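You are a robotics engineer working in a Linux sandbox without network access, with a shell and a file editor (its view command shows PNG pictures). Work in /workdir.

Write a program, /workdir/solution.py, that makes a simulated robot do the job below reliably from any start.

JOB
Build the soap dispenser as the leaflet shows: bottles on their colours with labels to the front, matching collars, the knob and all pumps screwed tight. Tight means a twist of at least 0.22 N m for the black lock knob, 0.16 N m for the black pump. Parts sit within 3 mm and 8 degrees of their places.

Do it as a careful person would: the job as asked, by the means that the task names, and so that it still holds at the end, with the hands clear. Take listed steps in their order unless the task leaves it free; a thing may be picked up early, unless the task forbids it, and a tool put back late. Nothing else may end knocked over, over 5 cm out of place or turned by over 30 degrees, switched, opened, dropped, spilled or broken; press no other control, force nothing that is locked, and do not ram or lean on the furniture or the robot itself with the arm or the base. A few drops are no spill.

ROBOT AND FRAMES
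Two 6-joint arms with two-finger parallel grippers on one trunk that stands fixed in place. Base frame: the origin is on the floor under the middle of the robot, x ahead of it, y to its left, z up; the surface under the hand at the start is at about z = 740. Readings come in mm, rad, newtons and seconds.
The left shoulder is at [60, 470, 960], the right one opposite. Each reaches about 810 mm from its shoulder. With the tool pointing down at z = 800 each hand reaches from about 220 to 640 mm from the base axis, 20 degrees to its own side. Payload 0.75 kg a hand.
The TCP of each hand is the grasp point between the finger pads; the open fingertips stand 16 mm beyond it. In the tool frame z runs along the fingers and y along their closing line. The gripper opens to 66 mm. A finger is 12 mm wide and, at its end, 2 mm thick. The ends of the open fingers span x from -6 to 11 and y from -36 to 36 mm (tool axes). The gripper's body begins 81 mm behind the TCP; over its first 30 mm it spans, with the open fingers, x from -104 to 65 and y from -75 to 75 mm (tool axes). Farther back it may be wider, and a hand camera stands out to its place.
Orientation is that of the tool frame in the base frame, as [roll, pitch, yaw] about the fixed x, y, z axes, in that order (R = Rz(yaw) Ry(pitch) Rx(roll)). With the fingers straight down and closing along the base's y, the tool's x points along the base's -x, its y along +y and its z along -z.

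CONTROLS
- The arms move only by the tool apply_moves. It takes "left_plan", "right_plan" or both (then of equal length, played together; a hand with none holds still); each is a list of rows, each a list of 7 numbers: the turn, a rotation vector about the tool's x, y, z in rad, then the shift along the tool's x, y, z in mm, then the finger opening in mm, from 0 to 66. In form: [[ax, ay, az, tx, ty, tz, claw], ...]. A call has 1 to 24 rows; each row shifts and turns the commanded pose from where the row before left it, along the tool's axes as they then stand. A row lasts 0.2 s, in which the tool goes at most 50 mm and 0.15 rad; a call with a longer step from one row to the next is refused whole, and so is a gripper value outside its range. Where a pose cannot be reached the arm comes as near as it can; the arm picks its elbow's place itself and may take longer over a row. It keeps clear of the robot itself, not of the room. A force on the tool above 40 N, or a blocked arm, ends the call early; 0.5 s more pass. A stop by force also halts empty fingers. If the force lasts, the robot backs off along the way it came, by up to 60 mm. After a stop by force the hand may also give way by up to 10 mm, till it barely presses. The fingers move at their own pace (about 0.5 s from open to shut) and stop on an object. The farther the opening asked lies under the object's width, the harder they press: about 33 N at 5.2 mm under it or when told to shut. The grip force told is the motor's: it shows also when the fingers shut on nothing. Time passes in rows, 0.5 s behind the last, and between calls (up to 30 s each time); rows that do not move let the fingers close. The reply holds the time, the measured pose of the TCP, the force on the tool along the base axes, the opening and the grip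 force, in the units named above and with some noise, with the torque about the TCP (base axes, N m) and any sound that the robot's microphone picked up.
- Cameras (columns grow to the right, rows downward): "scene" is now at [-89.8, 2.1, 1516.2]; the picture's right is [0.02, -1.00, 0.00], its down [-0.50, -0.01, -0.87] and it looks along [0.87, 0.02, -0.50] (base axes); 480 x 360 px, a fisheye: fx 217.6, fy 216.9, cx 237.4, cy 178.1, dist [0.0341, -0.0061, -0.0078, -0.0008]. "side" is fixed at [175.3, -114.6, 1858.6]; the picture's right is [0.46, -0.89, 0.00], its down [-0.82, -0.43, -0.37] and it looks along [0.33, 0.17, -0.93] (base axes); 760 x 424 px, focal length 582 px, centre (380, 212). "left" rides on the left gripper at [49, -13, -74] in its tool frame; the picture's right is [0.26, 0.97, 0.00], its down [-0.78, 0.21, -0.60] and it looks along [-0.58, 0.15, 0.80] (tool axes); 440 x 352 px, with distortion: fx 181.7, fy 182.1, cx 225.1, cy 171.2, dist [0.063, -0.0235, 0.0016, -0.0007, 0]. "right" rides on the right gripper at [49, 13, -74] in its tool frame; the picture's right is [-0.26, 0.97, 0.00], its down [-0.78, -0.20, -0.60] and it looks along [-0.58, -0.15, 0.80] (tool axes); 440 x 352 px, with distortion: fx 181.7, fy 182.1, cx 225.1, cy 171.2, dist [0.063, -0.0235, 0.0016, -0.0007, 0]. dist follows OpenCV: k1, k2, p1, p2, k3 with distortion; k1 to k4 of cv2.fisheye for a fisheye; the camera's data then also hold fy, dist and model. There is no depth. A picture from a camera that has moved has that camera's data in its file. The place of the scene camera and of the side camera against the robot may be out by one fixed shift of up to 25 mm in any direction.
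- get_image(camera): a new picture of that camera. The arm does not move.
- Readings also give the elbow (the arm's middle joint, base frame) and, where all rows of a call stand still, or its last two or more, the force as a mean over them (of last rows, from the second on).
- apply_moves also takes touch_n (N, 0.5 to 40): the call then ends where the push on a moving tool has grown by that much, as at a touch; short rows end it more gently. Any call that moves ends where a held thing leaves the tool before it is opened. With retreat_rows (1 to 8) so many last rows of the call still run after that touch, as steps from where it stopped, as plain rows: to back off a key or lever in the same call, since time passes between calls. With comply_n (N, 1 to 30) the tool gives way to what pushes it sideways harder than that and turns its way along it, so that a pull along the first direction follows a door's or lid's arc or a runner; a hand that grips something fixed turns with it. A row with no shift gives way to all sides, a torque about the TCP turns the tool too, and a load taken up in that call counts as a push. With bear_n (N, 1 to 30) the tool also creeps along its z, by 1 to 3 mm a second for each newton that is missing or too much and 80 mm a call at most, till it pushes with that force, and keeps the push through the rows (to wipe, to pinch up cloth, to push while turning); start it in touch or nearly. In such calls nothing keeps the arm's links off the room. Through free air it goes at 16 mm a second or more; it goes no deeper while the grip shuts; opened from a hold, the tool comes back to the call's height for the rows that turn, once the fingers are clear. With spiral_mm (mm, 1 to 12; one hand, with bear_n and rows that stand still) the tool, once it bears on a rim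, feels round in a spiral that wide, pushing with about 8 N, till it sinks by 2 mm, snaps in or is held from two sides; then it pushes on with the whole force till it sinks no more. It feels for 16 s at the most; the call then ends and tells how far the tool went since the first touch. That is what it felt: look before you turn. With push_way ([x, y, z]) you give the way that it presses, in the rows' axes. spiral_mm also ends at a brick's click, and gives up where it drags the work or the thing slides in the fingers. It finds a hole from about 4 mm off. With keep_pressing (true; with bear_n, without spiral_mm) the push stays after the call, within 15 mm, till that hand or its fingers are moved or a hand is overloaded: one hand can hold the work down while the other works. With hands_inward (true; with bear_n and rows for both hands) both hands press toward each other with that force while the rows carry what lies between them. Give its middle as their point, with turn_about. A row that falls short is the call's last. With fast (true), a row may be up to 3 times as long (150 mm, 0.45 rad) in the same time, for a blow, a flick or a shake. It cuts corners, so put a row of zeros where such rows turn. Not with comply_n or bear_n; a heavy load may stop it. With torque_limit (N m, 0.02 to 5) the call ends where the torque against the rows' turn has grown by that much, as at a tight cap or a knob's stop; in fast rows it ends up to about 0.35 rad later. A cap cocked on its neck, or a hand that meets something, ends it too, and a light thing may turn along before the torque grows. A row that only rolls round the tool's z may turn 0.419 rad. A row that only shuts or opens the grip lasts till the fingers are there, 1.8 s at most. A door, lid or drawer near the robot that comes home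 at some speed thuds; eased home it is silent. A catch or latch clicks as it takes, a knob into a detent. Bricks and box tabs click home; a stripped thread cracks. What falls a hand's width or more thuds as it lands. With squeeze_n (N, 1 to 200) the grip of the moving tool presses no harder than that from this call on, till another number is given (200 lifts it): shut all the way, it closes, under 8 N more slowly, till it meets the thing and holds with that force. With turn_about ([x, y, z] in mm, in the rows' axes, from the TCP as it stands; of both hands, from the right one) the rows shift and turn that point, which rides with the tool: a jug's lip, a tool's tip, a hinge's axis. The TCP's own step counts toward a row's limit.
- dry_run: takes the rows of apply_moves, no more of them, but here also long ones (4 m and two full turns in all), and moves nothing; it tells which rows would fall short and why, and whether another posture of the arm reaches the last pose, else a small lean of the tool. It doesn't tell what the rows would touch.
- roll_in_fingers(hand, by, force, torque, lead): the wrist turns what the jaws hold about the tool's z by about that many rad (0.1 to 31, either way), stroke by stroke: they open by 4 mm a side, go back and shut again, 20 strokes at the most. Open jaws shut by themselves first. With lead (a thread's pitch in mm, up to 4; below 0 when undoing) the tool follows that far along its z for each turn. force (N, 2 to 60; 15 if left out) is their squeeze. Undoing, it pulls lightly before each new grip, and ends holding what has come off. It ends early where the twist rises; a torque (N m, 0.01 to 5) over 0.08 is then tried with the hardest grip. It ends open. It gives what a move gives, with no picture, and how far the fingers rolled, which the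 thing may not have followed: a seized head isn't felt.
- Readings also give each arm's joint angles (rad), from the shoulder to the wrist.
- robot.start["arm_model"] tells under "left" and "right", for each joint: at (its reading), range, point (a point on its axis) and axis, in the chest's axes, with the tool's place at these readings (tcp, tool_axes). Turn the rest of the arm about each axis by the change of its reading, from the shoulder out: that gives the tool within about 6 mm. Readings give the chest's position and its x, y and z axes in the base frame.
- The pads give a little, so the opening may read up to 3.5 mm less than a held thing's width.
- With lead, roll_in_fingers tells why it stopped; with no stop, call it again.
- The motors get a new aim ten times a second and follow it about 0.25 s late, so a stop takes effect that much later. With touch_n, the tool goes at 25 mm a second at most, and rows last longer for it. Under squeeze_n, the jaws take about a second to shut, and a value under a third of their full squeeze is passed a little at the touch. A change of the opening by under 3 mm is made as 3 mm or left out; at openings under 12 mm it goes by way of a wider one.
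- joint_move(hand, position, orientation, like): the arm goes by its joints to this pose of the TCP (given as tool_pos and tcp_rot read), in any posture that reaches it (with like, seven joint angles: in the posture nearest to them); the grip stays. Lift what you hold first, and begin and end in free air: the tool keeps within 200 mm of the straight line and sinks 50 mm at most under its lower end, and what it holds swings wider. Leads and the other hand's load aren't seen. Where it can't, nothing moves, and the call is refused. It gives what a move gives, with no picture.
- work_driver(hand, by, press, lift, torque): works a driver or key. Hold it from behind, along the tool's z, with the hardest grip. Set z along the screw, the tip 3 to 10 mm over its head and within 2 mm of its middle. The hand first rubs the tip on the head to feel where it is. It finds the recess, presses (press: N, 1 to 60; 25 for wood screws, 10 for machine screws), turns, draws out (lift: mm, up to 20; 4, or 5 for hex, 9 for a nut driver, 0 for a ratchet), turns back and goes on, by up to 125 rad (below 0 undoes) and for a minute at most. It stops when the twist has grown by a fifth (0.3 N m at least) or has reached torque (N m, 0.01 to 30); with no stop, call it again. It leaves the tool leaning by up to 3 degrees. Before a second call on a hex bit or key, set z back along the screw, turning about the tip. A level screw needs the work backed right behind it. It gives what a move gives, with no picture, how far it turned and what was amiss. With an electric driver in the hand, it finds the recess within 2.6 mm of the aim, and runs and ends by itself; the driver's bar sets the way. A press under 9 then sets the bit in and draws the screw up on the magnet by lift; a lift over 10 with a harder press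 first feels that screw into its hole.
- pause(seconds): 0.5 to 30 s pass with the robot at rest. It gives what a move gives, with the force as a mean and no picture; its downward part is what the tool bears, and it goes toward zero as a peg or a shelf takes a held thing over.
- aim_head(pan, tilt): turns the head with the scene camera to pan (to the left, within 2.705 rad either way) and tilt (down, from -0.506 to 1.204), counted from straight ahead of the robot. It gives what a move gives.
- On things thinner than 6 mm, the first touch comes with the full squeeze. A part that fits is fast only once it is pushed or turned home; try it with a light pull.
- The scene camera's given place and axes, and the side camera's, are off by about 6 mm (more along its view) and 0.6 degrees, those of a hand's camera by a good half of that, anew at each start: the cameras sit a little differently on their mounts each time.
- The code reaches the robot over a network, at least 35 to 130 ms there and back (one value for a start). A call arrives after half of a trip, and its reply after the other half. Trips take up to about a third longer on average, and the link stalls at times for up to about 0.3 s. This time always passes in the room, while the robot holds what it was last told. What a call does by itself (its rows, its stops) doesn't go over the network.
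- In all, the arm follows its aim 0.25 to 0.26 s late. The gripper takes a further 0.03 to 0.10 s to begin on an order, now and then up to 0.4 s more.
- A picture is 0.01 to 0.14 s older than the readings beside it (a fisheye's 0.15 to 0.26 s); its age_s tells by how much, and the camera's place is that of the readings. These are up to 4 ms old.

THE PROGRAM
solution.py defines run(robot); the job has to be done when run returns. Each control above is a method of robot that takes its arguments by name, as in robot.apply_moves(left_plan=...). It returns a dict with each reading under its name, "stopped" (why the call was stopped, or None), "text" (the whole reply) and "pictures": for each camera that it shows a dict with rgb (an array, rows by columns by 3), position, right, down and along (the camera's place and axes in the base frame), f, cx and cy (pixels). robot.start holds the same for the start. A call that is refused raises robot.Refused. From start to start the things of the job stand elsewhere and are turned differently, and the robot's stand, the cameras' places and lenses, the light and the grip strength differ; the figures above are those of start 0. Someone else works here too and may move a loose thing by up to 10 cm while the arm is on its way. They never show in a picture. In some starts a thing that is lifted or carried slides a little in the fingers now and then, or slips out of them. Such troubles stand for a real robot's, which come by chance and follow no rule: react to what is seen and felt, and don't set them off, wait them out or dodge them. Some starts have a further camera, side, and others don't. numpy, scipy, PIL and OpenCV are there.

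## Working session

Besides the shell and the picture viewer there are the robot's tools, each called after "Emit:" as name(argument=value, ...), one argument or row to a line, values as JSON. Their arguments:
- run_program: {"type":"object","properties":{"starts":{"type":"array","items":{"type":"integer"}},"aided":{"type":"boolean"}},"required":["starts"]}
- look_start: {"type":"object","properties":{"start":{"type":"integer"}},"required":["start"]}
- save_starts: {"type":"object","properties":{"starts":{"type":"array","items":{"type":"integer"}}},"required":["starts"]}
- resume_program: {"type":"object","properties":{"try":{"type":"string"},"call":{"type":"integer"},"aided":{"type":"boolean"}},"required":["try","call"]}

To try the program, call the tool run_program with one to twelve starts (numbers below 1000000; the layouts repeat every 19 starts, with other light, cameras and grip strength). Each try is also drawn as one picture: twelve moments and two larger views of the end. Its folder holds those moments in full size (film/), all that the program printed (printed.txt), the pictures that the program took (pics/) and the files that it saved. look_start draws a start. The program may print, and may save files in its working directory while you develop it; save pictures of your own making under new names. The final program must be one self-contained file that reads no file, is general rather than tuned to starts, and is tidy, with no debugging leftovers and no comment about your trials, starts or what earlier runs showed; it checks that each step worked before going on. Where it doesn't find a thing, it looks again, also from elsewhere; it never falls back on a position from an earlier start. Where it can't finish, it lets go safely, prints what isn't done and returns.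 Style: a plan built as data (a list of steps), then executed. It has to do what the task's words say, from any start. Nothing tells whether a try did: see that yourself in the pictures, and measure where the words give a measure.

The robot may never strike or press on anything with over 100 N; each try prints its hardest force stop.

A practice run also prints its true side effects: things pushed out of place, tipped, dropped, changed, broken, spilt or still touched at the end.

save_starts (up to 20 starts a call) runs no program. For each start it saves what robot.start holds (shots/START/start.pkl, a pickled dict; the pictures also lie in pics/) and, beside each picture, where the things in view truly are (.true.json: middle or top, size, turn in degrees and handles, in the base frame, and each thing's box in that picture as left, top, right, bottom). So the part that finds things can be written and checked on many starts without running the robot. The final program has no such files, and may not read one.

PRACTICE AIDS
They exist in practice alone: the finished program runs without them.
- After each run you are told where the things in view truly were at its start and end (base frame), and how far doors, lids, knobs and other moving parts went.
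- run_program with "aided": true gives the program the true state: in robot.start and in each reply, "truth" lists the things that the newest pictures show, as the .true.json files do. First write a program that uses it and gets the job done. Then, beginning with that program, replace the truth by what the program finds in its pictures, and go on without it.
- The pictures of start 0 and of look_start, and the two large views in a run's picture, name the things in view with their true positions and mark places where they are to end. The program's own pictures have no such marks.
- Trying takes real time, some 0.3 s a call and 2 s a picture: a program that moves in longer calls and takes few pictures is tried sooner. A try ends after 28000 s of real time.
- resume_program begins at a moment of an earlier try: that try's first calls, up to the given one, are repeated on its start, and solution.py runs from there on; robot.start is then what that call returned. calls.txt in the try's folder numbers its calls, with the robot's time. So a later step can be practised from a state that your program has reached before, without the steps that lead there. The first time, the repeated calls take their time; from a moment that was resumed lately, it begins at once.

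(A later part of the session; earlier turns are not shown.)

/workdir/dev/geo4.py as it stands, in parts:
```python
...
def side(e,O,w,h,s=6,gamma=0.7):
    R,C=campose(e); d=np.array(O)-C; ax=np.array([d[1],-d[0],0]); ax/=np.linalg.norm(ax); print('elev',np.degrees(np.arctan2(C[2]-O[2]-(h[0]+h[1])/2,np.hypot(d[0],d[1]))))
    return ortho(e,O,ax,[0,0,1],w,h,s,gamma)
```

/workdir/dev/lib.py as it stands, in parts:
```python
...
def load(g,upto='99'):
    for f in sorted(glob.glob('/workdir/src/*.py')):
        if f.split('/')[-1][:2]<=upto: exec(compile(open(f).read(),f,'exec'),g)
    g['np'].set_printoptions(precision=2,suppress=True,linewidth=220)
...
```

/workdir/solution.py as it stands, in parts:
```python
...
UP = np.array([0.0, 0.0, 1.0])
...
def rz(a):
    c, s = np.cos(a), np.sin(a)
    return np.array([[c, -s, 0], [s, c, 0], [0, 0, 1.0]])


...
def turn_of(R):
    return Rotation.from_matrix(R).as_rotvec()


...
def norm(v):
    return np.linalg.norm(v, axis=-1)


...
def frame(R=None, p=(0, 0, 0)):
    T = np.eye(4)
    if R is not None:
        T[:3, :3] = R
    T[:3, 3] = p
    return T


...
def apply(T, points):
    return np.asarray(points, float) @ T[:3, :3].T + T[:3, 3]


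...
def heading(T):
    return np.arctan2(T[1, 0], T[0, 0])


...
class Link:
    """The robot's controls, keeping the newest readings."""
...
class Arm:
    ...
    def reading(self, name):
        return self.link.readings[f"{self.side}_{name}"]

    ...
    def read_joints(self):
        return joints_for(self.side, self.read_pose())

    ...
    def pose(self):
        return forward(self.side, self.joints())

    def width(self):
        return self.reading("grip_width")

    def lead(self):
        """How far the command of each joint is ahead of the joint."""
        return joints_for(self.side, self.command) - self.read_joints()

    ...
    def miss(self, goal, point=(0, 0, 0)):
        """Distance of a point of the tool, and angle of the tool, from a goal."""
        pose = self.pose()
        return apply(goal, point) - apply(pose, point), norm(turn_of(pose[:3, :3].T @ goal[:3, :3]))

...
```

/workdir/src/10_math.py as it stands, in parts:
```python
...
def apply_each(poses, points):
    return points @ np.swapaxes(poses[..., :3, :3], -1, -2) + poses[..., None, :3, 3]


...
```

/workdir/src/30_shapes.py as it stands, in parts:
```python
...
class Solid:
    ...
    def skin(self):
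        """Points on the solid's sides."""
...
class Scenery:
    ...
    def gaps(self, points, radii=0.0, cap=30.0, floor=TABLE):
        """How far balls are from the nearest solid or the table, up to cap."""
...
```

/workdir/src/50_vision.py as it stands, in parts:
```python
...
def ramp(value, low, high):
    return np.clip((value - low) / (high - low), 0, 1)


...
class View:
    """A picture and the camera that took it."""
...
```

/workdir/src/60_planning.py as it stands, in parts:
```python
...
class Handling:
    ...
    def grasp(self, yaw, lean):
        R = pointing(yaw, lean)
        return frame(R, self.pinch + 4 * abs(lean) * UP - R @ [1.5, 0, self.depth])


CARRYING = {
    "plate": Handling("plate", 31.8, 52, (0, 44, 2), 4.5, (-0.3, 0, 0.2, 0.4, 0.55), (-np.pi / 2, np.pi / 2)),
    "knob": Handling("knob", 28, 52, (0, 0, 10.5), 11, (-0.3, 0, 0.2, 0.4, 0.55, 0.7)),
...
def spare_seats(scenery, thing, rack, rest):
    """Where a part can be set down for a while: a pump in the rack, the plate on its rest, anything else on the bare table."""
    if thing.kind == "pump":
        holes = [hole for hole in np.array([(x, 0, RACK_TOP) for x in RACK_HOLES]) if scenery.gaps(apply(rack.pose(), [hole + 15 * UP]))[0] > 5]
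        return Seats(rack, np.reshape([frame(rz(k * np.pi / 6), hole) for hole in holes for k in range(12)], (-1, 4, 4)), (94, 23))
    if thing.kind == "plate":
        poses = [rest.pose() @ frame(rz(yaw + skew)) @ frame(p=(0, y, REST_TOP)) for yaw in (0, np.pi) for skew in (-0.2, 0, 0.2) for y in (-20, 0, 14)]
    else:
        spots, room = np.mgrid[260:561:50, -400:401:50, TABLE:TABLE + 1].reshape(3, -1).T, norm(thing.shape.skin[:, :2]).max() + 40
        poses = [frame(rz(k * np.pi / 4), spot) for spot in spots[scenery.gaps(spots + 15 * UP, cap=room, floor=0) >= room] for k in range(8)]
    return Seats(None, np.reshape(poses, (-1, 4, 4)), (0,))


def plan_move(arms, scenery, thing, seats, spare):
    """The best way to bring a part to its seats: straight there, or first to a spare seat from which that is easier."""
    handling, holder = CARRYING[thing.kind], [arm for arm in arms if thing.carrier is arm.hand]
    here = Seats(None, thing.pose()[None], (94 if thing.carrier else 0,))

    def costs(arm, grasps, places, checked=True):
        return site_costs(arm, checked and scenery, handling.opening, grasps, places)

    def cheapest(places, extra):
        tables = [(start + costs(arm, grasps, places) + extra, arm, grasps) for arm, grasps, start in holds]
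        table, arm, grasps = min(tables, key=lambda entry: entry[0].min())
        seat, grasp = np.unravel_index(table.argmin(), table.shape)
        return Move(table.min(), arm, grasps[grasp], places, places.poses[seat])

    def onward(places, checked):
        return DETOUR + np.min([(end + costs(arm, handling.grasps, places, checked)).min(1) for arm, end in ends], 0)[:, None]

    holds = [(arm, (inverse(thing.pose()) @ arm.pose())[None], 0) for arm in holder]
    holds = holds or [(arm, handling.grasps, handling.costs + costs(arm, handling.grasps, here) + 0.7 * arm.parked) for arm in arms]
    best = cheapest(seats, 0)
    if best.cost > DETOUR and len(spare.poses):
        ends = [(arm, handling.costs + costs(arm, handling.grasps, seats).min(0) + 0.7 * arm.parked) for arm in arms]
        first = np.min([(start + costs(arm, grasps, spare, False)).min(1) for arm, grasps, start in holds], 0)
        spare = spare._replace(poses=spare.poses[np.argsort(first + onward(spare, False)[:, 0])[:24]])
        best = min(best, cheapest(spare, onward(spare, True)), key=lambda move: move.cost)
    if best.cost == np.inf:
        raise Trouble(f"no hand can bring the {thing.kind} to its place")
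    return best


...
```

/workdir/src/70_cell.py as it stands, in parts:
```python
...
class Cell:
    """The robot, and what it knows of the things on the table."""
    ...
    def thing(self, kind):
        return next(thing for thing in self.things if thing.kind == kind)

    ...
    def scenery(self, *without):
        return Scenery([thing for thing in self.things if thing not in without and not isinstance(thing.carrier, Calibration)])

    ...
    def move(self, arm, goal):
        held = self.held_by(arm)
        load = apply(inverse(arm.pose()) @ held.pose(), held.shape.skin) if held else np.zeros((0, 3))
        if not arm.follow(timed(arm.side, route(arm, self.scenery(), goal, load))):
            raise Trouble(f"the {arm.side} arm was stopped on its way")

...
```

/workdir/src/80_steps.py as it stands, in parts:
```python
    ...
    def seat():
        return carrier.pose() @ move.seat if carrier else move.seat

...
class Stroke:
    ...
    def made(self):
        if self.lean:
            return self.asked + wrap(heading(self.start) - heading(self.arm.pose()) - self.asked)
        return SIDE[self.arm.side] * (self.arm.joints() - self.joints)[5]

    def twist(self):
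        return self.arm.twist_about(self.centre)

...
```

```bash
cd /workdir && python3 - <<'E'
p='src/60_planning.py'; s=open(p).read()
s=s.replace('''        spots, room = np.mgrid[260:561:50, -400:401:50, TABLE:TABLE + 1].reshape(3, -1).T, norm(thing.shape.skin[:, :2]).max() + 40
        poses = [frame(rz(k * np.pi / 4), spot) for spot in spots[scenery.gaps(spots + 15 * UP, cap=room, floor=0) >= room] for k in range(8)]
''','''        spots = np.mgrid[240:601:24, -312:313:24, TABLE:TABLE + 1].reshape(3, -1).T
        room = norm(thing.shape.skin[:, :2]).max() + 12
        poses = [frame(rz(k * np.pi / 4), spot) for spot in spots[scenery.gaps(spots + 8 * UP, cap=room, floor=0) >= room] for k in range(8)]
''')
s=s.replace("4.5, (-0.3, 0, 0.2, 0.4, 0.55), (-np.pi","4.5, (-0.3, 0, 0.1, 0.2, 0.3, 0.4, 0.55, 0.7, 0.85), (-np.pi")
s=s.replace('''        spare = spare._replace(poses=spare.poses[np.argsort(first + onward(spare, False)[:, 0])[:24]])
        best = min(best, cheapest(spare, onward(spare, True)), key=lambda move: move.cost)
''','''        squeeze = 2 * ramp(scenery.gaps(apply_each(spare.poses, thing.shape.skin), floor=0).min(1), 30, 10) * (thing.kind not in ("pump", "plate"))
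        chosen = np.argsort(first + squeeze + onward(spare, False)[:, 0])[:40]
        spare = spare._replace(poses=spare.poses[chosen])
        best = min(best, cheapest(spare, squeeze[chosen, None] + onward(spare, True)), key=lambda move: move.cost)
''')
open(p,'w').write(s)
E
cat > dev/snap.py <<'E'


# ---- development harness
import pickle as _pk, io as _io, time as _tm, traceback as _tb, os as _os
_G=globals()
_NAMES={'dispenser stand':'stand','orange shampoo bottle':'orange bottle','green conditioner bottle':'green bottle','blue shower gel bottle':'blue bottle','lock plate':'plate','black lock knob':'knob','black pump':'pump','oak plate rest':'rest','oak pump rack':'rack'}
def _table():
    t={k:v for k,v in _G.items() if isinstance(v,type) and not k.startswith('_') and k not in('Rotation',)}
    t.update({'S'+k:v for k,v in SHAPES.items()}); t.update({'L'+k:v for k,v in LABELLED.items()}); return t
View.__getstate__=lambda s:{k:v for k,v in s.__dict__.items() if k not in('light','contrast','likeness','lens')}|{'lens':{k:v for k,v in s.lens.items() if k!='rgb'}}
Link.__getstate__=lambda s:{'readings':{k:v for k,v in s.readings.items() if k not in('pictures','truth')}}
def dump_state(obj,path):
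    ids={id(v):k for k,v in _table().items()}
    class P(_pk.Pickler):
        def persistent_id(s,o): return ids.get(id(o))
    with open(path,'wb') as f: P(f).dump(obj)
def load_state(path):
    t=_table()
    class U(_pk.Unpickler):
        def persistent_load(s,k): return t[k]
    return U(open(path,'rb')).load()
def short(k): return k[:2]+k.split()[-1][:2] if ' ' in k else k[:4]
def centre_of(t):
    off={'plate':[0,21.5,2],'pump':[0,-9,-25],'stand':[0,0,64],'rack':[0,0,54],'leaflet':[0,0,132],'knob':[0,0,9],'rest':[0,0,7]}.get(t.kind,[0,0,63.5 if 'bottle' in t.kind else 4.5])
    return apply(t.pose(),off)
def error_of(t,truth):
    c=centre_of(t); ts=[x for x in truth if _NAMES.get(x['name'],x['name'])==t.kind]
    if not ts: return None
    x=min(ts,key=lambda x:norm(x['centre']-c)); per={'rack':180,'knob':1e-9}.get(t.kind,1e-9 if 'collar' in t.kind else 90 if 'bottle' in t.kind and len(t.shape.solids)==3 else 360)
    return c-x['centre'],((np.degrees(heading(t.pose()))-x['yaw']+per/2)%per-per/2)*(x['tilt']<20),x
def tell(cell,seen,truth):
    out=[]
    for t,(m,n) in seen.items():
        e=error_of(t,truth) if truth else None; tilt=np.degrees(np.arccos(min(1,t.pose()[2,2])))
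        s=f"{'^' if isinstance(t.carrier,Calibration) else ''}{short(t.kind)}{'!' if t.astray else ''} {m:.2f}/{n}"
        if e: s+=f" ({e[0][0]:.0f},{e[0][1]:.0f},{e[0][2]:.0f}|{e[1]:.0f}"+(f" t{tilt:.0f}:{e[2]['tilt']}" if max(tilt,e[2]['tilt'])>1.5 else '')+')'
        out.append(s)
    return '  '.join(out)
E
cat > dev/harness.py <<'E'
class _D: n=0; log=[]; truth=None; seen={}; pic=None; out=None; t=0
def _say(*a): print(f"#{_D.n} t{_D.t:.0f}",*a,file=_D.out,flush=True)
def _where(): return '>'.join(f.name for f in _tb.extract_stack() if f.name in('survey','take','put','aim','lower','tighten','recover','seek','seek_label','let_go','settle','travel','park','wring','on','grip','finish'))
_call=Link.call
def _logged(s,c,**a):
    r=_call(s,c,**a); _D.n+=1; _D.t=r.get('t',_D.t)
    _D.log.append((_D.n,c,_where(),a,{k:v for k,v in r.items() if k not in('pictures','arm_model')}))
    if c=='get_image':
        _D.truth=r.get('truth'); _D.pic=r['pictures'][a['camera']]
        dump_state((_D.cell,a['camera'],_D.pic,_D.truth,[_D.cell.things.index(t) for t in getattr(_D,'seeking',())]),f'snaps/look{_D.n}.pk')
    if r.get('stopped') or 'out of reach' in r['text'] or 'heard' in r['text'] or 'sound' in r['text']:
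        _say('   >>',_where(),' | '.join(l for l in r['text'].split('\n') if not l.startswith(('left_','right_','t:','chest','head','left joints','right joints','taken')))[:330])
    return r
Link.call=_logged
_observe,_fit0=observe,fit
def observe(view,things,belief):
    _D.seen=_observe(view,things,belief); return _D.seen
_look=Cell.look
def _looked(s,arm,seeking=()):
    _D.seeking=seeking; known=[t for t in s.things if t.known and not t.astray]; t0=_tm.process_time(); r=_look(s,arm,seeking)
    new=[short(t.kind) for t in s.things if t.known and not t.astray and t not in known]
    _say('  look',arm.side[0],_where(),f'{_tm.process_time()-t0:.1f}s',('NEW '+' '.join(new)) if new else '',tell(s,_D.seen,_D.truth)); return r
Cell.look=_looked
_plan_move=plan_move
def plan_move(arms,scenery,thing,seats,spare):
    m=_plan_move(arms,scenery,thing,seats,spare)
    _say(f" plan {thing.kind} {m.arm.side} cost {m.cost:.1f} lean {np.arccos(min(1,-m.grasp[2,2]))*np.sign(-m.grasp[2,0]):.2f}",'' if m.seats is seats else f'via {m.seat[:2,3].round()}'); return m
_plan_strokes=plan_strokes
def plan_strokes(*a):
    o=_plan_strokes(*a); _say(f" strokes {o[0].side} lean {o[1]} span {o[3]-o[2]:.1f}"); return o
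def _wrap(owner,name,text):
    f=owner[name] if isinstance(owner,dict) else getattr(owner,name)
    def g(*a,**k):
        n=_D.n; r=f(*a,**k); _say('   ',name,f'[{_D.n-n}]',text(r,*a,**k)); return r
    if isinstance(owner,dict): owner[name]=g
    else: setattr(owner,name,g)
_f=lambda v,d=1:'('+','.join(f'{x:.{d}f}' for x in v)+')'
_wrap(Arm,'settle',lambda r,s,goal,within=0,angle=0,point=(0,0,0),tries=0:f"{r} {_f(s.miss(goal,point)[0])} {1e3*s.miss(goal,point)[1]:.0f}mrad q3 {s.read_joints()[2]:.2f}")
_wrap(Arm,'grip',lambda r,s,o:f"{o} -> {r} F{_f(s.reading('wrist_force'),0)} grip {s.reading('finger_force')}")
_wrap(_G,'lower',lambda r,arm,goal,*a:f"{r} {_f(arm.miss(goal)[0])} F{_f(arm.reading('wrist_force'),0)} w {arm.width()}")
_wrap(_G,'put',lambda r,*a:f"off {_f(r[:3,3])} turn {_f(np.degrees(turn_of(r[:3,:3])))}")
_wrap(Stroke,'on',lambda r,s,angle,*a,**k:f"{r} {angle:.2f} made {s.made():.2f} twist {s.twist():.2f} lead {1e3*s.arm.lead()[5]:.0f} w {s.arm.width()}")
_recover=recover
def recover(cell):
    import sys; _say(' TROUBLE',sys.exc_info()[1]); _recover(cell)
_perform,_survey,_build,_Cell,_run=perform,survey,build_plan,Cell,run
class _Stop(BaseException): pass
def perform(cell,step):
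    k=_D.words.index(step.words); dump_state((cell,_D.n,k),f'snaps/step{k}.pk'); _say(f'STEP {k}',step.words)
    if k>=STOP_AT: raise _Stop
    _perform(cell,step)
    if step.action is tighten: _say(' turned',[round(t.turned,2) for t in cell.things if t.turned])
def build_plan(stand):
    plan=_build(stand); _D.words=[s.words for s in plan]; return plan[_D.first:]
def run(robot):
    _os.makedirs('snaps',exist_ok=True); _D.out=open('trace.txt','w'); _D.first=0
    if RESUME:
        _D.cell,_D.n,_D.first=load_state(RESUME); _D.cell.link.robot=robot; _D.cell.link.readings=robot.start; _G['survey']=lambda cell:None
    else: _D.cell=_Cell(robot)
    keep=_D.cell; _G['Cell']=type('Cell',(),{'__new__':lambda c,r:(_G.__setitem__('Cell',_Cell),keep)[1]})
    try: _run(robot)
    except _Stop: pass
    finally: _say('END'); _pk.dump(_D.log,open('calls.pk','wb'))
E
cat > dev/mk.sh <<'E'
# usage: mk.sh [stop_at] [resume snapshot]
cd /workdir; { cat src/*.py dev/snap.py; echo "STOP_AT=${1:-99}; RESUME='${2:-}'"; cat dev/harness.py; } > solution.py; python3 -c "exec(open('solution.py').read())" && echo built
E
bash dev/mk.sh 3
```

```text
built
```

Emit:
run_program(
  starts=[0,8,9,4],
  aided=true,
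)

```text
start 0: the program ran to its end; ended at 293 s after 173 calls; force stops 0; side effects: none; picture: runs/025_start0/film.png
truly, at the start (base frame, mm): dispenser stand middle [512.0, 19.0, 804.0], turned 83.0 degrees; orange shampoo bottle middle [556.0, 390.0, 803.0], turned -86.0 degrees; green conditioner bottle middle [493.0, 213.0, 803.0], turned -87.0 degrees; blue shower gel bottle middle [641.0, 324.0, 803.0], turned 127.0 degrees; lock plate middle [358.0, 0.0, 756.0], turned -94.0 degrees; orange collar middle [388.0, 288.0, 744.0], turned -49.0 degrees; green collar middle [317.0, 329.0, 744.0], turned -71.0 degrees; blue collar middle [317.0, 204.0, 744.0], turned 24.0 degrees; black lock knob middle [404.0, -207.0, 749.0], turned -93.0 degrees; black pump middle [511.0, -213.0, 754.0], turned -90.0 degrees; black pump middle [526.0, -326.0, 823.0], turned -76.0 degrees; black pump middle [557.0, -442.0, 758.0], turned -105.0 degrees; oak plate rest middle [337.0, 2.0, 747.0], turned -94.0 degrees
truly, at the end (base frame, mm): dispenser stand middle [512.0, 19.0, 804.0], turned 83.0 degrees; orange shampoo bottle middle [519.0, -67.0, 813.0], turned 83.0 degrees; green conditioner bottle middle [529.0, 17.0, 813.0], turned 83.0 degrees; blue shower gel bottle middle [540.0, 102.0, 813.0], turned 83.0 degrees; lock plate middle [358.0, 0.0, 756.0], turned -94.0 degrees; orange collar middle [388.0, 288.0, 744.0], turned -49.0 degrees; green collar middle [317.0, 329.0, 744.0], turned -71.0 degrees; blue collar middle [317.0, 204.0, 744.0], turned 24.0 degrees; black lock knob middle [404.0, -207.0, 749.0], turned -93.0 degrees; black pump middle [511.0, -213.0, 754.0], turned -90.0 degrees; black pump middle [526.0, -326.0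, 823.0], turned -76.0 degrees; black pump middle [557.0, -442.0, 758.0], turned -105.0 degrees; leaflet middle [719.0, 13.0, 873.0], turned -85.0 degrees
While trying to stand the orange bottle on its colour: the orange bottle does not go all the way down.

start 8: the program ran to its end; ended at 208 s after 115 calls; force stops 0; side effects: none; picture: runs/025_start8/film.png
truly, at the start (base frame, mm): dispenser stand middle [389.0, -99.0, 804.0], turned -87.0 degrees; orange shampoo bottle middle [518.0, 373.0, 803.0], turned -111.0 degrees; green conditioner bottle middle [448.0, 175.0, 803.0], turned -134.0 degrees; blue shower gel bottle middle [460.0, 270.0, 803.0], turned -113.0 degrees; lock plate middle [246.0, -94.0, 756.0], turned -92.0 degrees; orange collar middle [235.0, 245.0, 744.0], turned -95.0 degrees; green collar middle [340.0, 280.0, 744.0], turned -81.0 degrees; blue collar middle [356.0, 132.0, 744.0], turned -90.0 degrees; black lock knob middle [342.0, -299.0, 749.0], turned -76.0 degrees; black pump middle [458.0, -276.0, 749.0], turned -125.0 degrees; black pump middle [446.0, -397.0, 823.0], turned -81.0 degrees; black pump middle [450.0, -470.0, 823.0], turned -73.0 degrees; oak plate rest middle [225.0, -93.0, 747.0], turned -92.0 degrees; oak pump rack middle [454.0, -395.0, 794.0], turned -87.0 degrees; leaflet middle [684.0, -1.0, 873.0], turned -85.0 degrees
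truly, at the end (base frame, mm): dispenser stand middle [389.0, -99.0, 804.0], turned -87.0 degrees; orange shampoo bottle middle [368.0, -15.0, 813.0], turned -87.0 degrees; green conditioner bottle middle [372.0, -99.0, 813.0], turned -87.0 degrees; blue shower gel bottle middle [378.0, -184.0, 813.0], turned -86.0 degrees; lock plate middle [246.0, -94.0, 756.0], turned -92.0 degrees; orange collar middle [235.0, 245.0, 744.0], turned -95.0 degrees; green collar middle [340.0, 280.0, 744.0], turned -81.0 degrees; blue collar middle [356.0, 132.0, 744.0], turned -90.0 degrees; black lock knob middle [342.0, -299.0, 749.0], turned -76.0 degrees; black pump middle [458.0, -276.0, 749.0], turned -125.0 degrees; black pump middle [446.0, -397.0, 823.0], turned -81.0 degrees; black pump middle [450.0, -470.0, 823.0], turned -73.0 degrees; oak plate rest middle [225.0, -93.0, 747.0], turned -92.0 degrees; leaflet middle [684.0, -1.0, 873.0], turned -85.0 degrees; oak pump rack middle [454.0, -395.0, 794.0], turned -87.0 degrees

start 9: the program ran to its end; ended at 279 s after 150 calls; force stops 0; side effects: none; picture: runs/025_start9/film.png
truly, at the start (base frame, mm): dispenser stand middle [409.0, -41.0, 804.0], turned 102.0 degrees; orange shampoo bottle middle [374.0, 398.0, 803.0], turned -102.0 degrees; green conditioner bottle middle [523.0, 189.0, 803.0], turned -80.0 degrees; blue shower gel bottle middle [427.0, 280.0, 803.0], turned 103.0 degrees; lock plate middle [228.0, -95.0, 756.0], turned -95.0 degrees; orange collar middle [218.0, 134.0, 744.0], turned -74.0 degrees; green collar middle [319.0, 256.0, 744.0], turned -11.0 degrees; blue collar middle [292.0, 168.0, 744.0], turned -104.0 degrees; black lock knob middle [321.0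, -242.0, 749.0], turned -94.0 degrees; black pump middle [431.0, -280.0, 823.0], turned -79.0 degrees; black pump middle [457.0, -350.0, 823.0], turned -63.0 degrees; black pump middle [517.0, -503.0, 754.0], turned -116.0 degrees; oak plate rest middle [207.0, -93.0, 747.0], turned -95.0 degrees; oak pump rack middle [465.0, -346.0, 794.0], turned -69.0 degrees; leaflet middle [687.0, 20.0, 873.0], turned -94.0 degrees
truly, at the end (base frame, mm): dispenser stand middle [409.0, -41.0, 804.0], turned 102.0 degrees; orange shampoo bottle middle [443.0, -120.0, 813.0], turned 101.0 degrees; green conditioner bottle middle [426.0, -37.0, 813.0], turned 101.0 degrees; blue shower gel bottle middle [409.0, 46.0, 813.0], turned 101.0 degrees; lock plate middle [228.0, -95.0, 756.0], turned -95.0 degrees; orange collar middle [218.0, 134.0, 744.0], turned -74.0 degrees; green collar middle [319.0, 256.0, 744.0], turned -11.0 degrees; blue collar middle [292.0, 168.0, 744.0], turned -104.0 degrees; black lock knob middle [321.0, -242.0, 749.0], turned -94.0 degrees; black pump middle [431.0, -280.0, 823.0], turned -79.0 degrees; black pump middle [457.0, -350.0, 823.0], turned -63.0 degrees; black pump middle [517.0, -503.0, 754.0], turned -116.0 degrees; leaflet middle [687.0, 20.0, 873.0], turned -94.0 degrees; oak plate rest middle [207.0, -93.0, 747.0], turned -95.0 degrees; oak pump rack middle [465.0, -346.0, 794.0], turned -69.0 degrees

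start 4: the program ran to its end; ended at 240 s after 149 calls; force stops 0; side effects: none; picture: runs/025_start4/film.png
truly, at the start (base frame, mm): dispenser stand middle [407.0, -18.0, 804.0], turned -85.0 degrees; orange shampoo bottle middle [326.0, 457.0, 803.0], turned -117.0 degrees; green conditioner bottle middle [448.0, 218.0, 803.0], turned -73.0 degrees; blue shower gel bottle middle [528.0, 333.0, 803.0], turned 129.0 degrees; lock plate middle [212.0, -8.0, 756.0], turned -87.0 degrees; orange collar middle [233.0, 296.0, 744.0], turned -79.0 degrees; green collar middle [377.0, 307.0, 744.0], turned -64.0 degrees; blue collar middle [274.0, 221.0, 744.0], turned -116.0 degrees; black lock knob middle [300.0, -201.0, 749.0], turned -97.0 degrees; black pump middle [411.0, -274.0, 823.0], turned -100.0 degrees; black pump middle [411.0, -348.0, 823.0], turned -84.0 degrees; black pump middle [411.0, -421.0, 823.0], turned -76.0 degrees; oak plate rest middle [190.0, -9.0, 747.0], turned -87.0 degrees; leaflet middle [619.0, -77.0, 873.0], turned -87.0 degrees; oak pump rack middle [420.0, -347.0, 794.0], turned -90.0 degrees
truly, at the end (base frame, mm): dispenser stand middle [407.0, -18.0, 804.0], turned -85.0 degrees; orange shampoo bottle middle [383.0, 65.0, 813.0], turned -85.0 degrees; green conditioner bottle middle [390.0, -20.0, 813.0], turned -85.0 degrees; blue shower gel bottle middle [399.0, -104.0, 813.0], turned -85.0 degrees; lock plate middle [212.0, -8.0, 756.0], turned -87.0 degrees; orange collar middle [233.0, 296.0, 744.0], turned -79.0 degrees; green collar middle [377.0, 307.0, 744.0], turned -64.0 degrees; blue collar middle [274.0, 221.0, 744.0], turned -116.0 degrees; black lock knob middle [300.0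, -201.0, 749.0], turned -97.0 degrees; black pump middle [411.0, -274.0, 823.0], turned -100.0 degrees; black pump middle [411.0, -348.0, 823.0], turned -84.0 degrees; black pump middle [411.0, -421.0, 823.0], turned -76.0 degrees; oak plate rest middle [190.0, -9.0, 747.0], turned -87.0 degrees; leaflet middle [619.0, -77.0, 873.0], turned -87.0 degrees; oak pump rack middle [420.0, -347.0, 794.0], turned -90.0 degrees
```

```bash
cd /workdir; cut -c1-260 runs/025_start0/trace.txt
```

```text
#6 t18   look r survey 11.2s NEW pump rack 0.87/49 (18,20,-0|1)  pump 0.87/57 (19,21,-1|-0 t90:90)
#8 t32   look r survey 13.0s NEW rest plat grco pump knob rack 0.98/140 (7,10,0|1)  grbo 0.91/39 (11,14,0|-18)  blbo 1.00/13 (6,17,1|-1)  stan 0.88/104 (5,11,-0|0)  pump 0.77/83 (8,11,0|0 t91:90)  plat 0.81/161 (4,10,0|-0)  grco 0.62/16 (2,3,0|0)  pump 0.76/52
#10 t49   look r survey 4.2s  rack 0.91/261 (6,8,0|1)  plat 0.78/91 (3,8,0|-0)  pump 0.75/24 (7,9,0|0 t91:90)  pump 0.80/44 (5,10,1|-0 t92:90)  knob 1.00/29 (5,9,-0|0)
#12 t57   look r survey 4.0s NEW blco rack 0.95/92 (6,7,-0|1)  orbo 0.85/49 (3,14,1|-1)  grbo 0.69/69 (8,11,0|-17)  blbo 0.98/68 (3,15,0|1)  stan 0.95/110 (3,7,-0|0)  plat 0.79/183 (3,5,0|-0)  grco 0.38/26 (-2,0,0|0)  pump 0.81/84 (5,8,1|-0 t91:90)  knob 1.00/
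#15 t67   look l survey 5.2s NEW orco pump rack 0.72/47  orbo 0.95/64 (-1,5,1|1)  stan 0.65/35 (3,8,-0|-1)  plat 0.57/88 (3,6,0|0)  grco 0.77/42 (-2,3,0|0)  blco 0.66/32 (-1,5,1|0)  pump 0.29/14 (7,8,0|0 t91:90)  pump 0.57/40 (6,8,2|-0 t92:90)  knob 1.00/10 (5
#17 t78   look l survey 0.3s  orbo 0.79/115 (-2,10,1|1)  blbo 0.98/62 (-1,11,1|1)  orco 1.00/41 (-2,8,0|-0)  grco 0.91/22 (-2,6,0|-0)  grbo 0.99/59 (1,9,0|0)
#19 t84   look l survey 0.3s  rack 0.89/19  grbo 0.86/99 (-0,8,0|1)  stan 0.91/86 (3,10,-0|0)  plat 0.93/164 (3,7,0|1)  orco 1.00/67 (-3,7,0|0)  grco 1.00/31 (-3,5,0|-0)  blco 1.00/54 (-1,6,0|-0)  pump 0.00/10 (7,8,0|0 t91:90)  pump 0.80/34 (7,8,2|-0 t92:90)  
#21 t87   look l survey 0.2s  grbo 0.97/98 (-0,9,1|1)  blbo 1.00/71 (-2,11,1|2)  stan 0.91/173 (3,9,-0|0)  plat 0.98/153 (3,6,0|1)  pump 0.91/15 (6,9,1|-0 t91:90)  knob 1.00/23 (6,6,0|-0)
#21 t87 STEP 0 stand the orange bottle on its colour
#21 t87  plan orange bottle left cost 3.6 lean 0.00 via [240. -24.]
#23 t92   look l take 0.5s  rack 0.80/74  orbo 0.97/129 (-3,9,1|1)  grbo 0.86/41 (-0,9,1|1)  blbo 0.94/65 (-2,10,1|2)  stan 0.70/102 (3,9,-0|0)  orco 0.66/69 (-2,8,0|-0)  grco 0.58/71 (-2,6,0|-0)  pump 0.68/29 (9,8,0|0 t91:90)  pump 0.55/59 (5,9,1|0 t90:90)  p
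#25 t95   look l take 0.4s  rack 0.83/62  orbo 0.98/144 (-2,9,1|1)  grbo 0.89/61 (0,8,1|1)  blbo 0.98/49 (-2,10,1|2)  stan 0.64/106 (3,9,-0|0)  orco 0.55/33 (-2,8,0|-0)  pump 0.74/34 (9,7,1|0 t91:90)  pump 0.73/62 (6,8,1|0 t90:90)
#26 t96     settle [1] True (0.6,-0.1,-0.7) 3mrad q3 1.35
#27 t97     grip [1] 0 -> 22.8 F(-1,-1,5) grip 32.3
#29 t99   look l take 0.4s  rack 0.81/34  ^orbo 0.93/108 (-2,9,0|1)  blbo 0.96/26 (-2,10,1|2)  stan 0.77/30 (4,9,-0|0)  orco 0.56/61 (-2,8,0|-0)  grco 0.57/40 (-2,6,0|0)  pump 0.82/31 (9,7,1|0 t91:90)  pump 0.62/15 (6,8,0|0 t90:90)
#29 t99  plan orange bottle left cost 3.6 lean 0.00 via [240. -24.]
#32 t107   look l put 0.2s  ^orbo 0.80/110 (4,5,0|-1)  plat 0.97/40 (3,7,-0|0)
#36 t111     settle [4] False (0.0,1.5,-2.5) 3mrad q3 1.17
#37 t111   look l put>aim 0.2s  ^orbo 0.83/110 (3,5,0|-0)  plat 0.96/26 (3,7,-0|0)
#41 t114     settle [4] False (-0.2,-1.6,0.8) 5mrad q3 1.18
#42 t114   look l put>aim 0.2s  ^orbo 0.82/111 (3,5,-0|-1)  plat 0.95/25 (3,7,-0|0)
#46 t118     settle [4] True (0.2,-0.4,0.7) 5mrad q3 1.18
#47 t120     lower [1] True (-2.0,0.2,-0.8) F(1,-2,4) w 22.8
#49 t121     grip [1] 50 -> 49.8 F(-1,2,2) grip 0.1
#51 t123   look l put 0.2s  orbo 0.90/135 (4,5,0|1)  plat 0.96/44 (3,7,-0|0)
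#51 t123     put [22] off (-1.6,1.3,-0.2) turn (0.2,-0.0,1.0)
#51 t123  plan orange bottle right cost 1.1 lean 0.40 
#55 t134   look r take 0.2s  orbo 0.92/158 (3,5,0|1)  grbo 0.97/90 (0,8,1|0)  plat 0.73/215 (3,6,-0|0)
#57 t136   look r take 0.2s  orbo 1.00/167 (3,5,0|1)  grbo 0.82/42 (0,8,1|0)  plat 0.81/165 (3,6,-0|0)
#59 t139     settle [2] True (-0.7,-0.2,-1.0) 7mrad q3 1.68
#60 t140     grip [1] 0 -> 22.8 F(3,6,0) grip 32.8
#62 t142   look r take 0.4s  ^orbo 1.00/132 (3,4,-0|1)  grbo 0.75/107 (0,8,1|0)  plat 0.83/185 (3,6,-0|0)  orco 0.36/22 (-1,8,0|0)  blco 0.50/34 (-1,6,0|-0)
#62 t142  plan orange bottle right cost 0.0 lean 0.40 
#64 t147   look r put 0.2s  rack 0.85/24 (5,5,0|1)  ^orbo 0.99/131 (3,5,1|1)  grbo 0.93/16 (-1,7,1|0)  stan 0.86/202 (2,7,-0|0)  pump 1.00/22 (3,6,0|0 t90:90)
#68 t152     settle [4] False (-2.3,-0.1,-2.7) 7mrad q3 1.01
#69 t152   look r put>aim 0.2s  rack 0.81/25 (4,5,0|1)  ^orbo 0.96/131 (3,6,1|1)  stan 0.86/202 (2,7,-0|0)  pump 1.00/22 (3,6,0|0 t90:90)
#72 t155     settle [3] True (-0.2,-0.0,-0.2) 3mrad q3 1.02
#73 t155   look r put>aim 0.2s  rack 0.89/24 (4,5,0|1)  ^orbo 0.97/131 (2,5,1|0)  stan 0.79/203 (2,6,-0|0)  pump 0.99/21 (3,6,0|0 t90:90)
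#73 t155     settle [0] True (-0.1,-0.4,-0.5) 3mrad q3 1.02
#75 t161     lower [2] True (0.9,-0.1,-2.5) F(4,2,-3) w 22.8
#77 t166     lower [2] False (0.4,-0.1,-3.5) F(6,6,-1) w 22.8
#77 t166  TROUBLE the orange bottle does not go all the way down
#78 t170  plan orange bottle right cost 2.0 lean 0.40 
#80 t172   look r put 0.2s  rack 0.84/26 (4,4,0|1)  ^orbo 0.98/130 (3,5,1|1)  grbo 0.89/12 (-1,7,1|0)  stan 0.96/175 (2,6,-1|0)  pump 0.95/20 (3,5,0|0 t90:90)
#84 t176     settle [4] False (0.4,-0.8,-1.9) 6mrad q3 1.04
#85 t176   look r put>aim 0.2s  rack 0.79/24 (4,4,0|1)  ^orbo 0.98/129 (3,5,1|1)  stan 0.82/205 (2,6,-1|0)  pump 0.99/22 (2,5,0|0 t90:90)
#89 t180     settle [4] True (-0.7,-0.2,-0.1) 2mrad q3 1.04
#90 t181     lower [1] True (0.1,0.2,1.0) F(0,0,2) w 22.8
#91 t183     lower [1] True (-0.6,-0.3,-2.1) F(1,-1,5) w 22.8
#93 t185     grip [1] 50 -> 49.8 F(-4,-4,-0) grip 0.1
#95 t187   look r put 0.3s  rack 0.88/42 (4,4,0|1)  orbo 0.85/159 (2,6,0|0)  grbo 1.00/33 (-1,7,1|0)  stan 0.90/179 (1,6,-1|0)  pump 0.97/24 (2,5,0|0 t90:90)
#95 t187     put [17] off (0.8,-1.4,0.3) turn (0.5,-0.1,0.2)
#95 t187 STEP 1 stand the green bottle on its colour
#95 t187  plan green bottle left cost 4.2 lean 0.00 via [240.  24.]
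#98 t200   look l take 0.3s  rack 0.87/63  orbo 0.93/83 (1,6,-0|1)  grbo 0.88/140 (-1,7,1|0)  blbo 0.96/54 (-2,8,1|1)  stan 0.98/142 (2,6,-1|0)  plat 1.00/37 (1,5,-0|0)  blco 0.68/76 (-2,5,0|-0)  pump 0.62/31 (5,5,-0|0 t90:90)  pump 0.72/39 (2,6,0|0 t90:90)  p
#100 t202   look l take 0.4s  rack 0.91/28  orbo 0.89/111 (1,6,0|1)  grbo 0.97/137 (-1,7,1|0)  blbo 0.98/34 (-2,8,1|1)  stan 0.94/147 (1,6,-1|0)  blco 0.57/74 (-2,4,0|0)  pump 0.91/25 (5,4,-0|0 t90:90)  pump 0.84/33 (2,6,0|0 t90:90)  knob 1.00/21 (3,5,-0|-0)
#101 t203     settle [1] True (-0.2,0.2,1.1) 8mrad q3 1.33
#102 t204     grip [1] 0 -> 22.8 F(4,-3,9) grip 33.2
#104 t206   look l take 0.3s  rack 0.91/51  orbo 0.89/98 (1,6,0|1)  ^grbo 0.91/110 (-2,5,-1|1)  blbo 0.97/48 (-2,8,1|1)  stan 0.91/96 (1,6,-1|0)  plat 0.99/29 (1,6,-0|0)  blco 0.61/79 (-2,4,0|0)  pump 0.85/29 (5,4,-0|0 t90:90)  pump 0.62/18 (2,6,0|0 t90:90)  p
#104 t206  plan green bottle left cost 3.1 lean 0.01 via [528. 264.]
#106 t212   look l put 0.2s  ^grbo 0.96/109 (-2,6,-0|0)  blbo 0.98/35 (-3,8,1|1)  stan 0.77/89 (1,6,-1|0)
#110 t216     settle [4] False (-1.3,0.8,0.6) 5mrad q3 1.26
#111 t216   look l put>aim 0.2s  ^grbo 0.94/109 (-2,7,1|-0)  blbo 0.98/35 (-3,8,1|1)  stan 0.79/89 (1,6,-1|0)
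#114 t219     settle [3] True (0.6,-0.2,-0.3) 6mrad q3 1.26
#115 t220     lower [1] True (0.5,0.7,-0.8) F(-3,1,4) w 22.8
#117 t222     grip [1] 50 -> 49.8 F(-9,3,-0) grip 0.1
#119 t223   look l put 0.2s  grbo 1.00/135 (-1,6,0|-0)  blbo 0.99/74 (-3,8,1|1)  stan 0.98/101 (1,6,-1|0)
#119 t223     put [15] off (-0.4,-0.5,-0.2) turn (0.0,0.1,-0.0)
#119 t223  plan green bottle left cost 0.6 lean 0.60 
#121 t228   look l take 0.4s  rack 0.73/28  orbo 0.73/72 (1,6,0|1)  grbo 0.99/138 (-1,6,0|0)  blbo 1.00/48 (-3,8,1|1)  stan 0.76/71 (1,7,-1|0)  plat 0.66/75 (1,6,-0|0)  blco 0.52/66 (-2,5,0|0)  pump 0.87/21 (4,3,-1|0 t90:90)  pump 0.35/25 (2,6,0|0 t90:90)  pum
#123 t230   look l take 0.5s  rack 0.63/27  orbo 0.68/81 (1,6,0|1)  grbo 0.99/133 (-1,6,0|0)  stan 0.67/46 (1,7,-1|0)  plat 0.63/54 (1,6,-0|0)  blco 0.48/70 (-2,5,0|0)  pump 0.74/22 (4,3,-1|0 t90:90)  pump 0.51/28 (2,6,0|0 t90:90)  pump 0.88/27 (3,7,-0|-8)  kn
#124 t232     settle [1] True (0.2,-0.3,0.3) 4mrad q3 1.33
#125 t234     grip [1] 0 -> 22.4 F(0,0,4) grip 33.2
#127 t235   look l take 0.4s  orbo 0.80/33 (1,6,0|1)  ^grbo 1.00/111 (-2,7,-0|0)  plat 0.63/94 (1,6,-0|0)  blco 0.49/71 (-2,5,0|-0)  pump 1.00/17 (3,7,-0|-8)
#127 t235  plan green bottle left cost 0.1 lean 0.61 
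#129 t241   look l put 0.2s  rack 0.97/31 (3,5,0|1)  orbo 0.91/119 (1,6,0|1)  ^grbo 0.95/111 (1,6,1|0)  stan 0.86/71 (1,6,-0|0)  pump 0.85/9 (2,6,0|0 t90:90)
#133 t245     settle [4] False (-0.7,5.4,-9.5) 23mrad q3 1.08
#134 t245   look l put>aim 0.2s  rack 1.00/37 (3,5,0|1)  orbo 0.85/115 (1,6,0|1)  ^grbo 0.92/109 (0,6,0|0 t1:2)  stan 0.88/59 (1,6,-0|0)
#138 t250     settle [4] False (-1.9,0.3,-0.9) 7mrad q3 1.07
#139 t250   look l put>aim 0.2s  rack 1.00/23 (3,5,0|1)  orbo 0.88/119 (1,6,0|1)  ^grbo 0.98/111 (1,6,1|0)  stan 0.84/64 (1,6,-0|0)
#140 t251     settle [1] True (-0.3,0.2,0.6) 3mrad q3 1.08
#141 t251   look l put>aim 0.2s  rack 0.96/25 (3,5,0|1)  orbo 0.90/120 (1,6,0|1)  ^grbo 0.98/111 (1,6,0|0)  stan 0.85/67 (1,6,-0|0)
#141 t251     settle [0] True (-0.1,0.3,0.8) 3mrad q3 1.08
#143 t257     lower [2] True (-2.0,0.8,-2.5) F(11,-12,-3) w 22.4
#145 t262     lower [2] True (-2.1,-0.3,-2.6) F(9,-9,-3) w 22.4
#147 t264     grip [1] 50 -> 50.2 F(4,-5,-1) grip 0.1
#149 t266   look l put 0.2s  rack 0.97/54 (3,5,0|1)  orbo 0.86/117 (1,6,0|0)  grbo 1.00/128 (1,6,0|0)  stan 0.83/84 (1,7,-0|0)  pump 0.92/14 (2,6,0|0 t90:90)
#149 t266     put [22] off (-0.3,-0.9,0.3) turn (-0.0,-0.3,0.2)
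#149 t266 STEP 2 stand the blue bottle on its colour
#149 t266  plan blue bottle left cost 0.4 lean 0.40 
#151 t269   look l take 0.2s  blbo 0.98/152 (-2,8,1|1)
#153 t271   look l take 0.2s  blbo 0.97/173 (-2,8,1|1)
#154 t273     settle [1] True (0.6,-0.5,0.6) 2mrad q3 1.15
#155 t274     grip [1] 0 -> 22.4 F(-0,0,2) grip 33.0
#157 t275   look l take 0.2s  ^blbo 0.99/129 (-2,7,0|-0)
#157 t275  plan blue bottle left cost 0.0 lean 0.40 
#159 t280   look l put 0.2s  orbo 0.96/27 (1,6,0|0)  grbo 0.77/125 (1,6,0|0)  ^blbo 0.99/129 (-0,5,-1|0)  stan 0.77/20 (1,7,-0|0)
#163 t284     settle [4] False (0.6,-0.2,-1.1) 3mrad q3 1.17
#164 t284   look l put>aim 0.2s  orbo 0.96/24 (1,6,1|1)  grbo 0.70/120 (1,5,0|1)  ^blbo 0.99/129 (0,4,-1|0)  stan 0.66/27 (1,7,-0|0)
#167 t286     settle [3] True (0.0,-0.6,0.7) 5mrad q3 1.16
#168 t288     lower [1] True (0.7,0.8,-1.2) F(0,-1,2) w 22.4
#169 t290     lower [1] True (0.6,0.9,-1.3) F(-1,-0,2) w 22.4
#171 t292     grip [1] 50 -> 50.2 F(0,-1,2) grip 0.0
#173 t293   look l put 0.3s  orbo 0.91/64 (1,6,1|1)  grbo 0.81/127 (0,6,0|1)  blbo 0.93/151 (0,5,-1|0)  stan 0.55/82 (1,7,-0|1)
#173 t293     put [16] off (-1.3,-1.6,-0.5) turn (0.7,-0.2,-0.1)
#173 t293 STEP 3 lay the lock plate over the necks
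#173 t293 END
```

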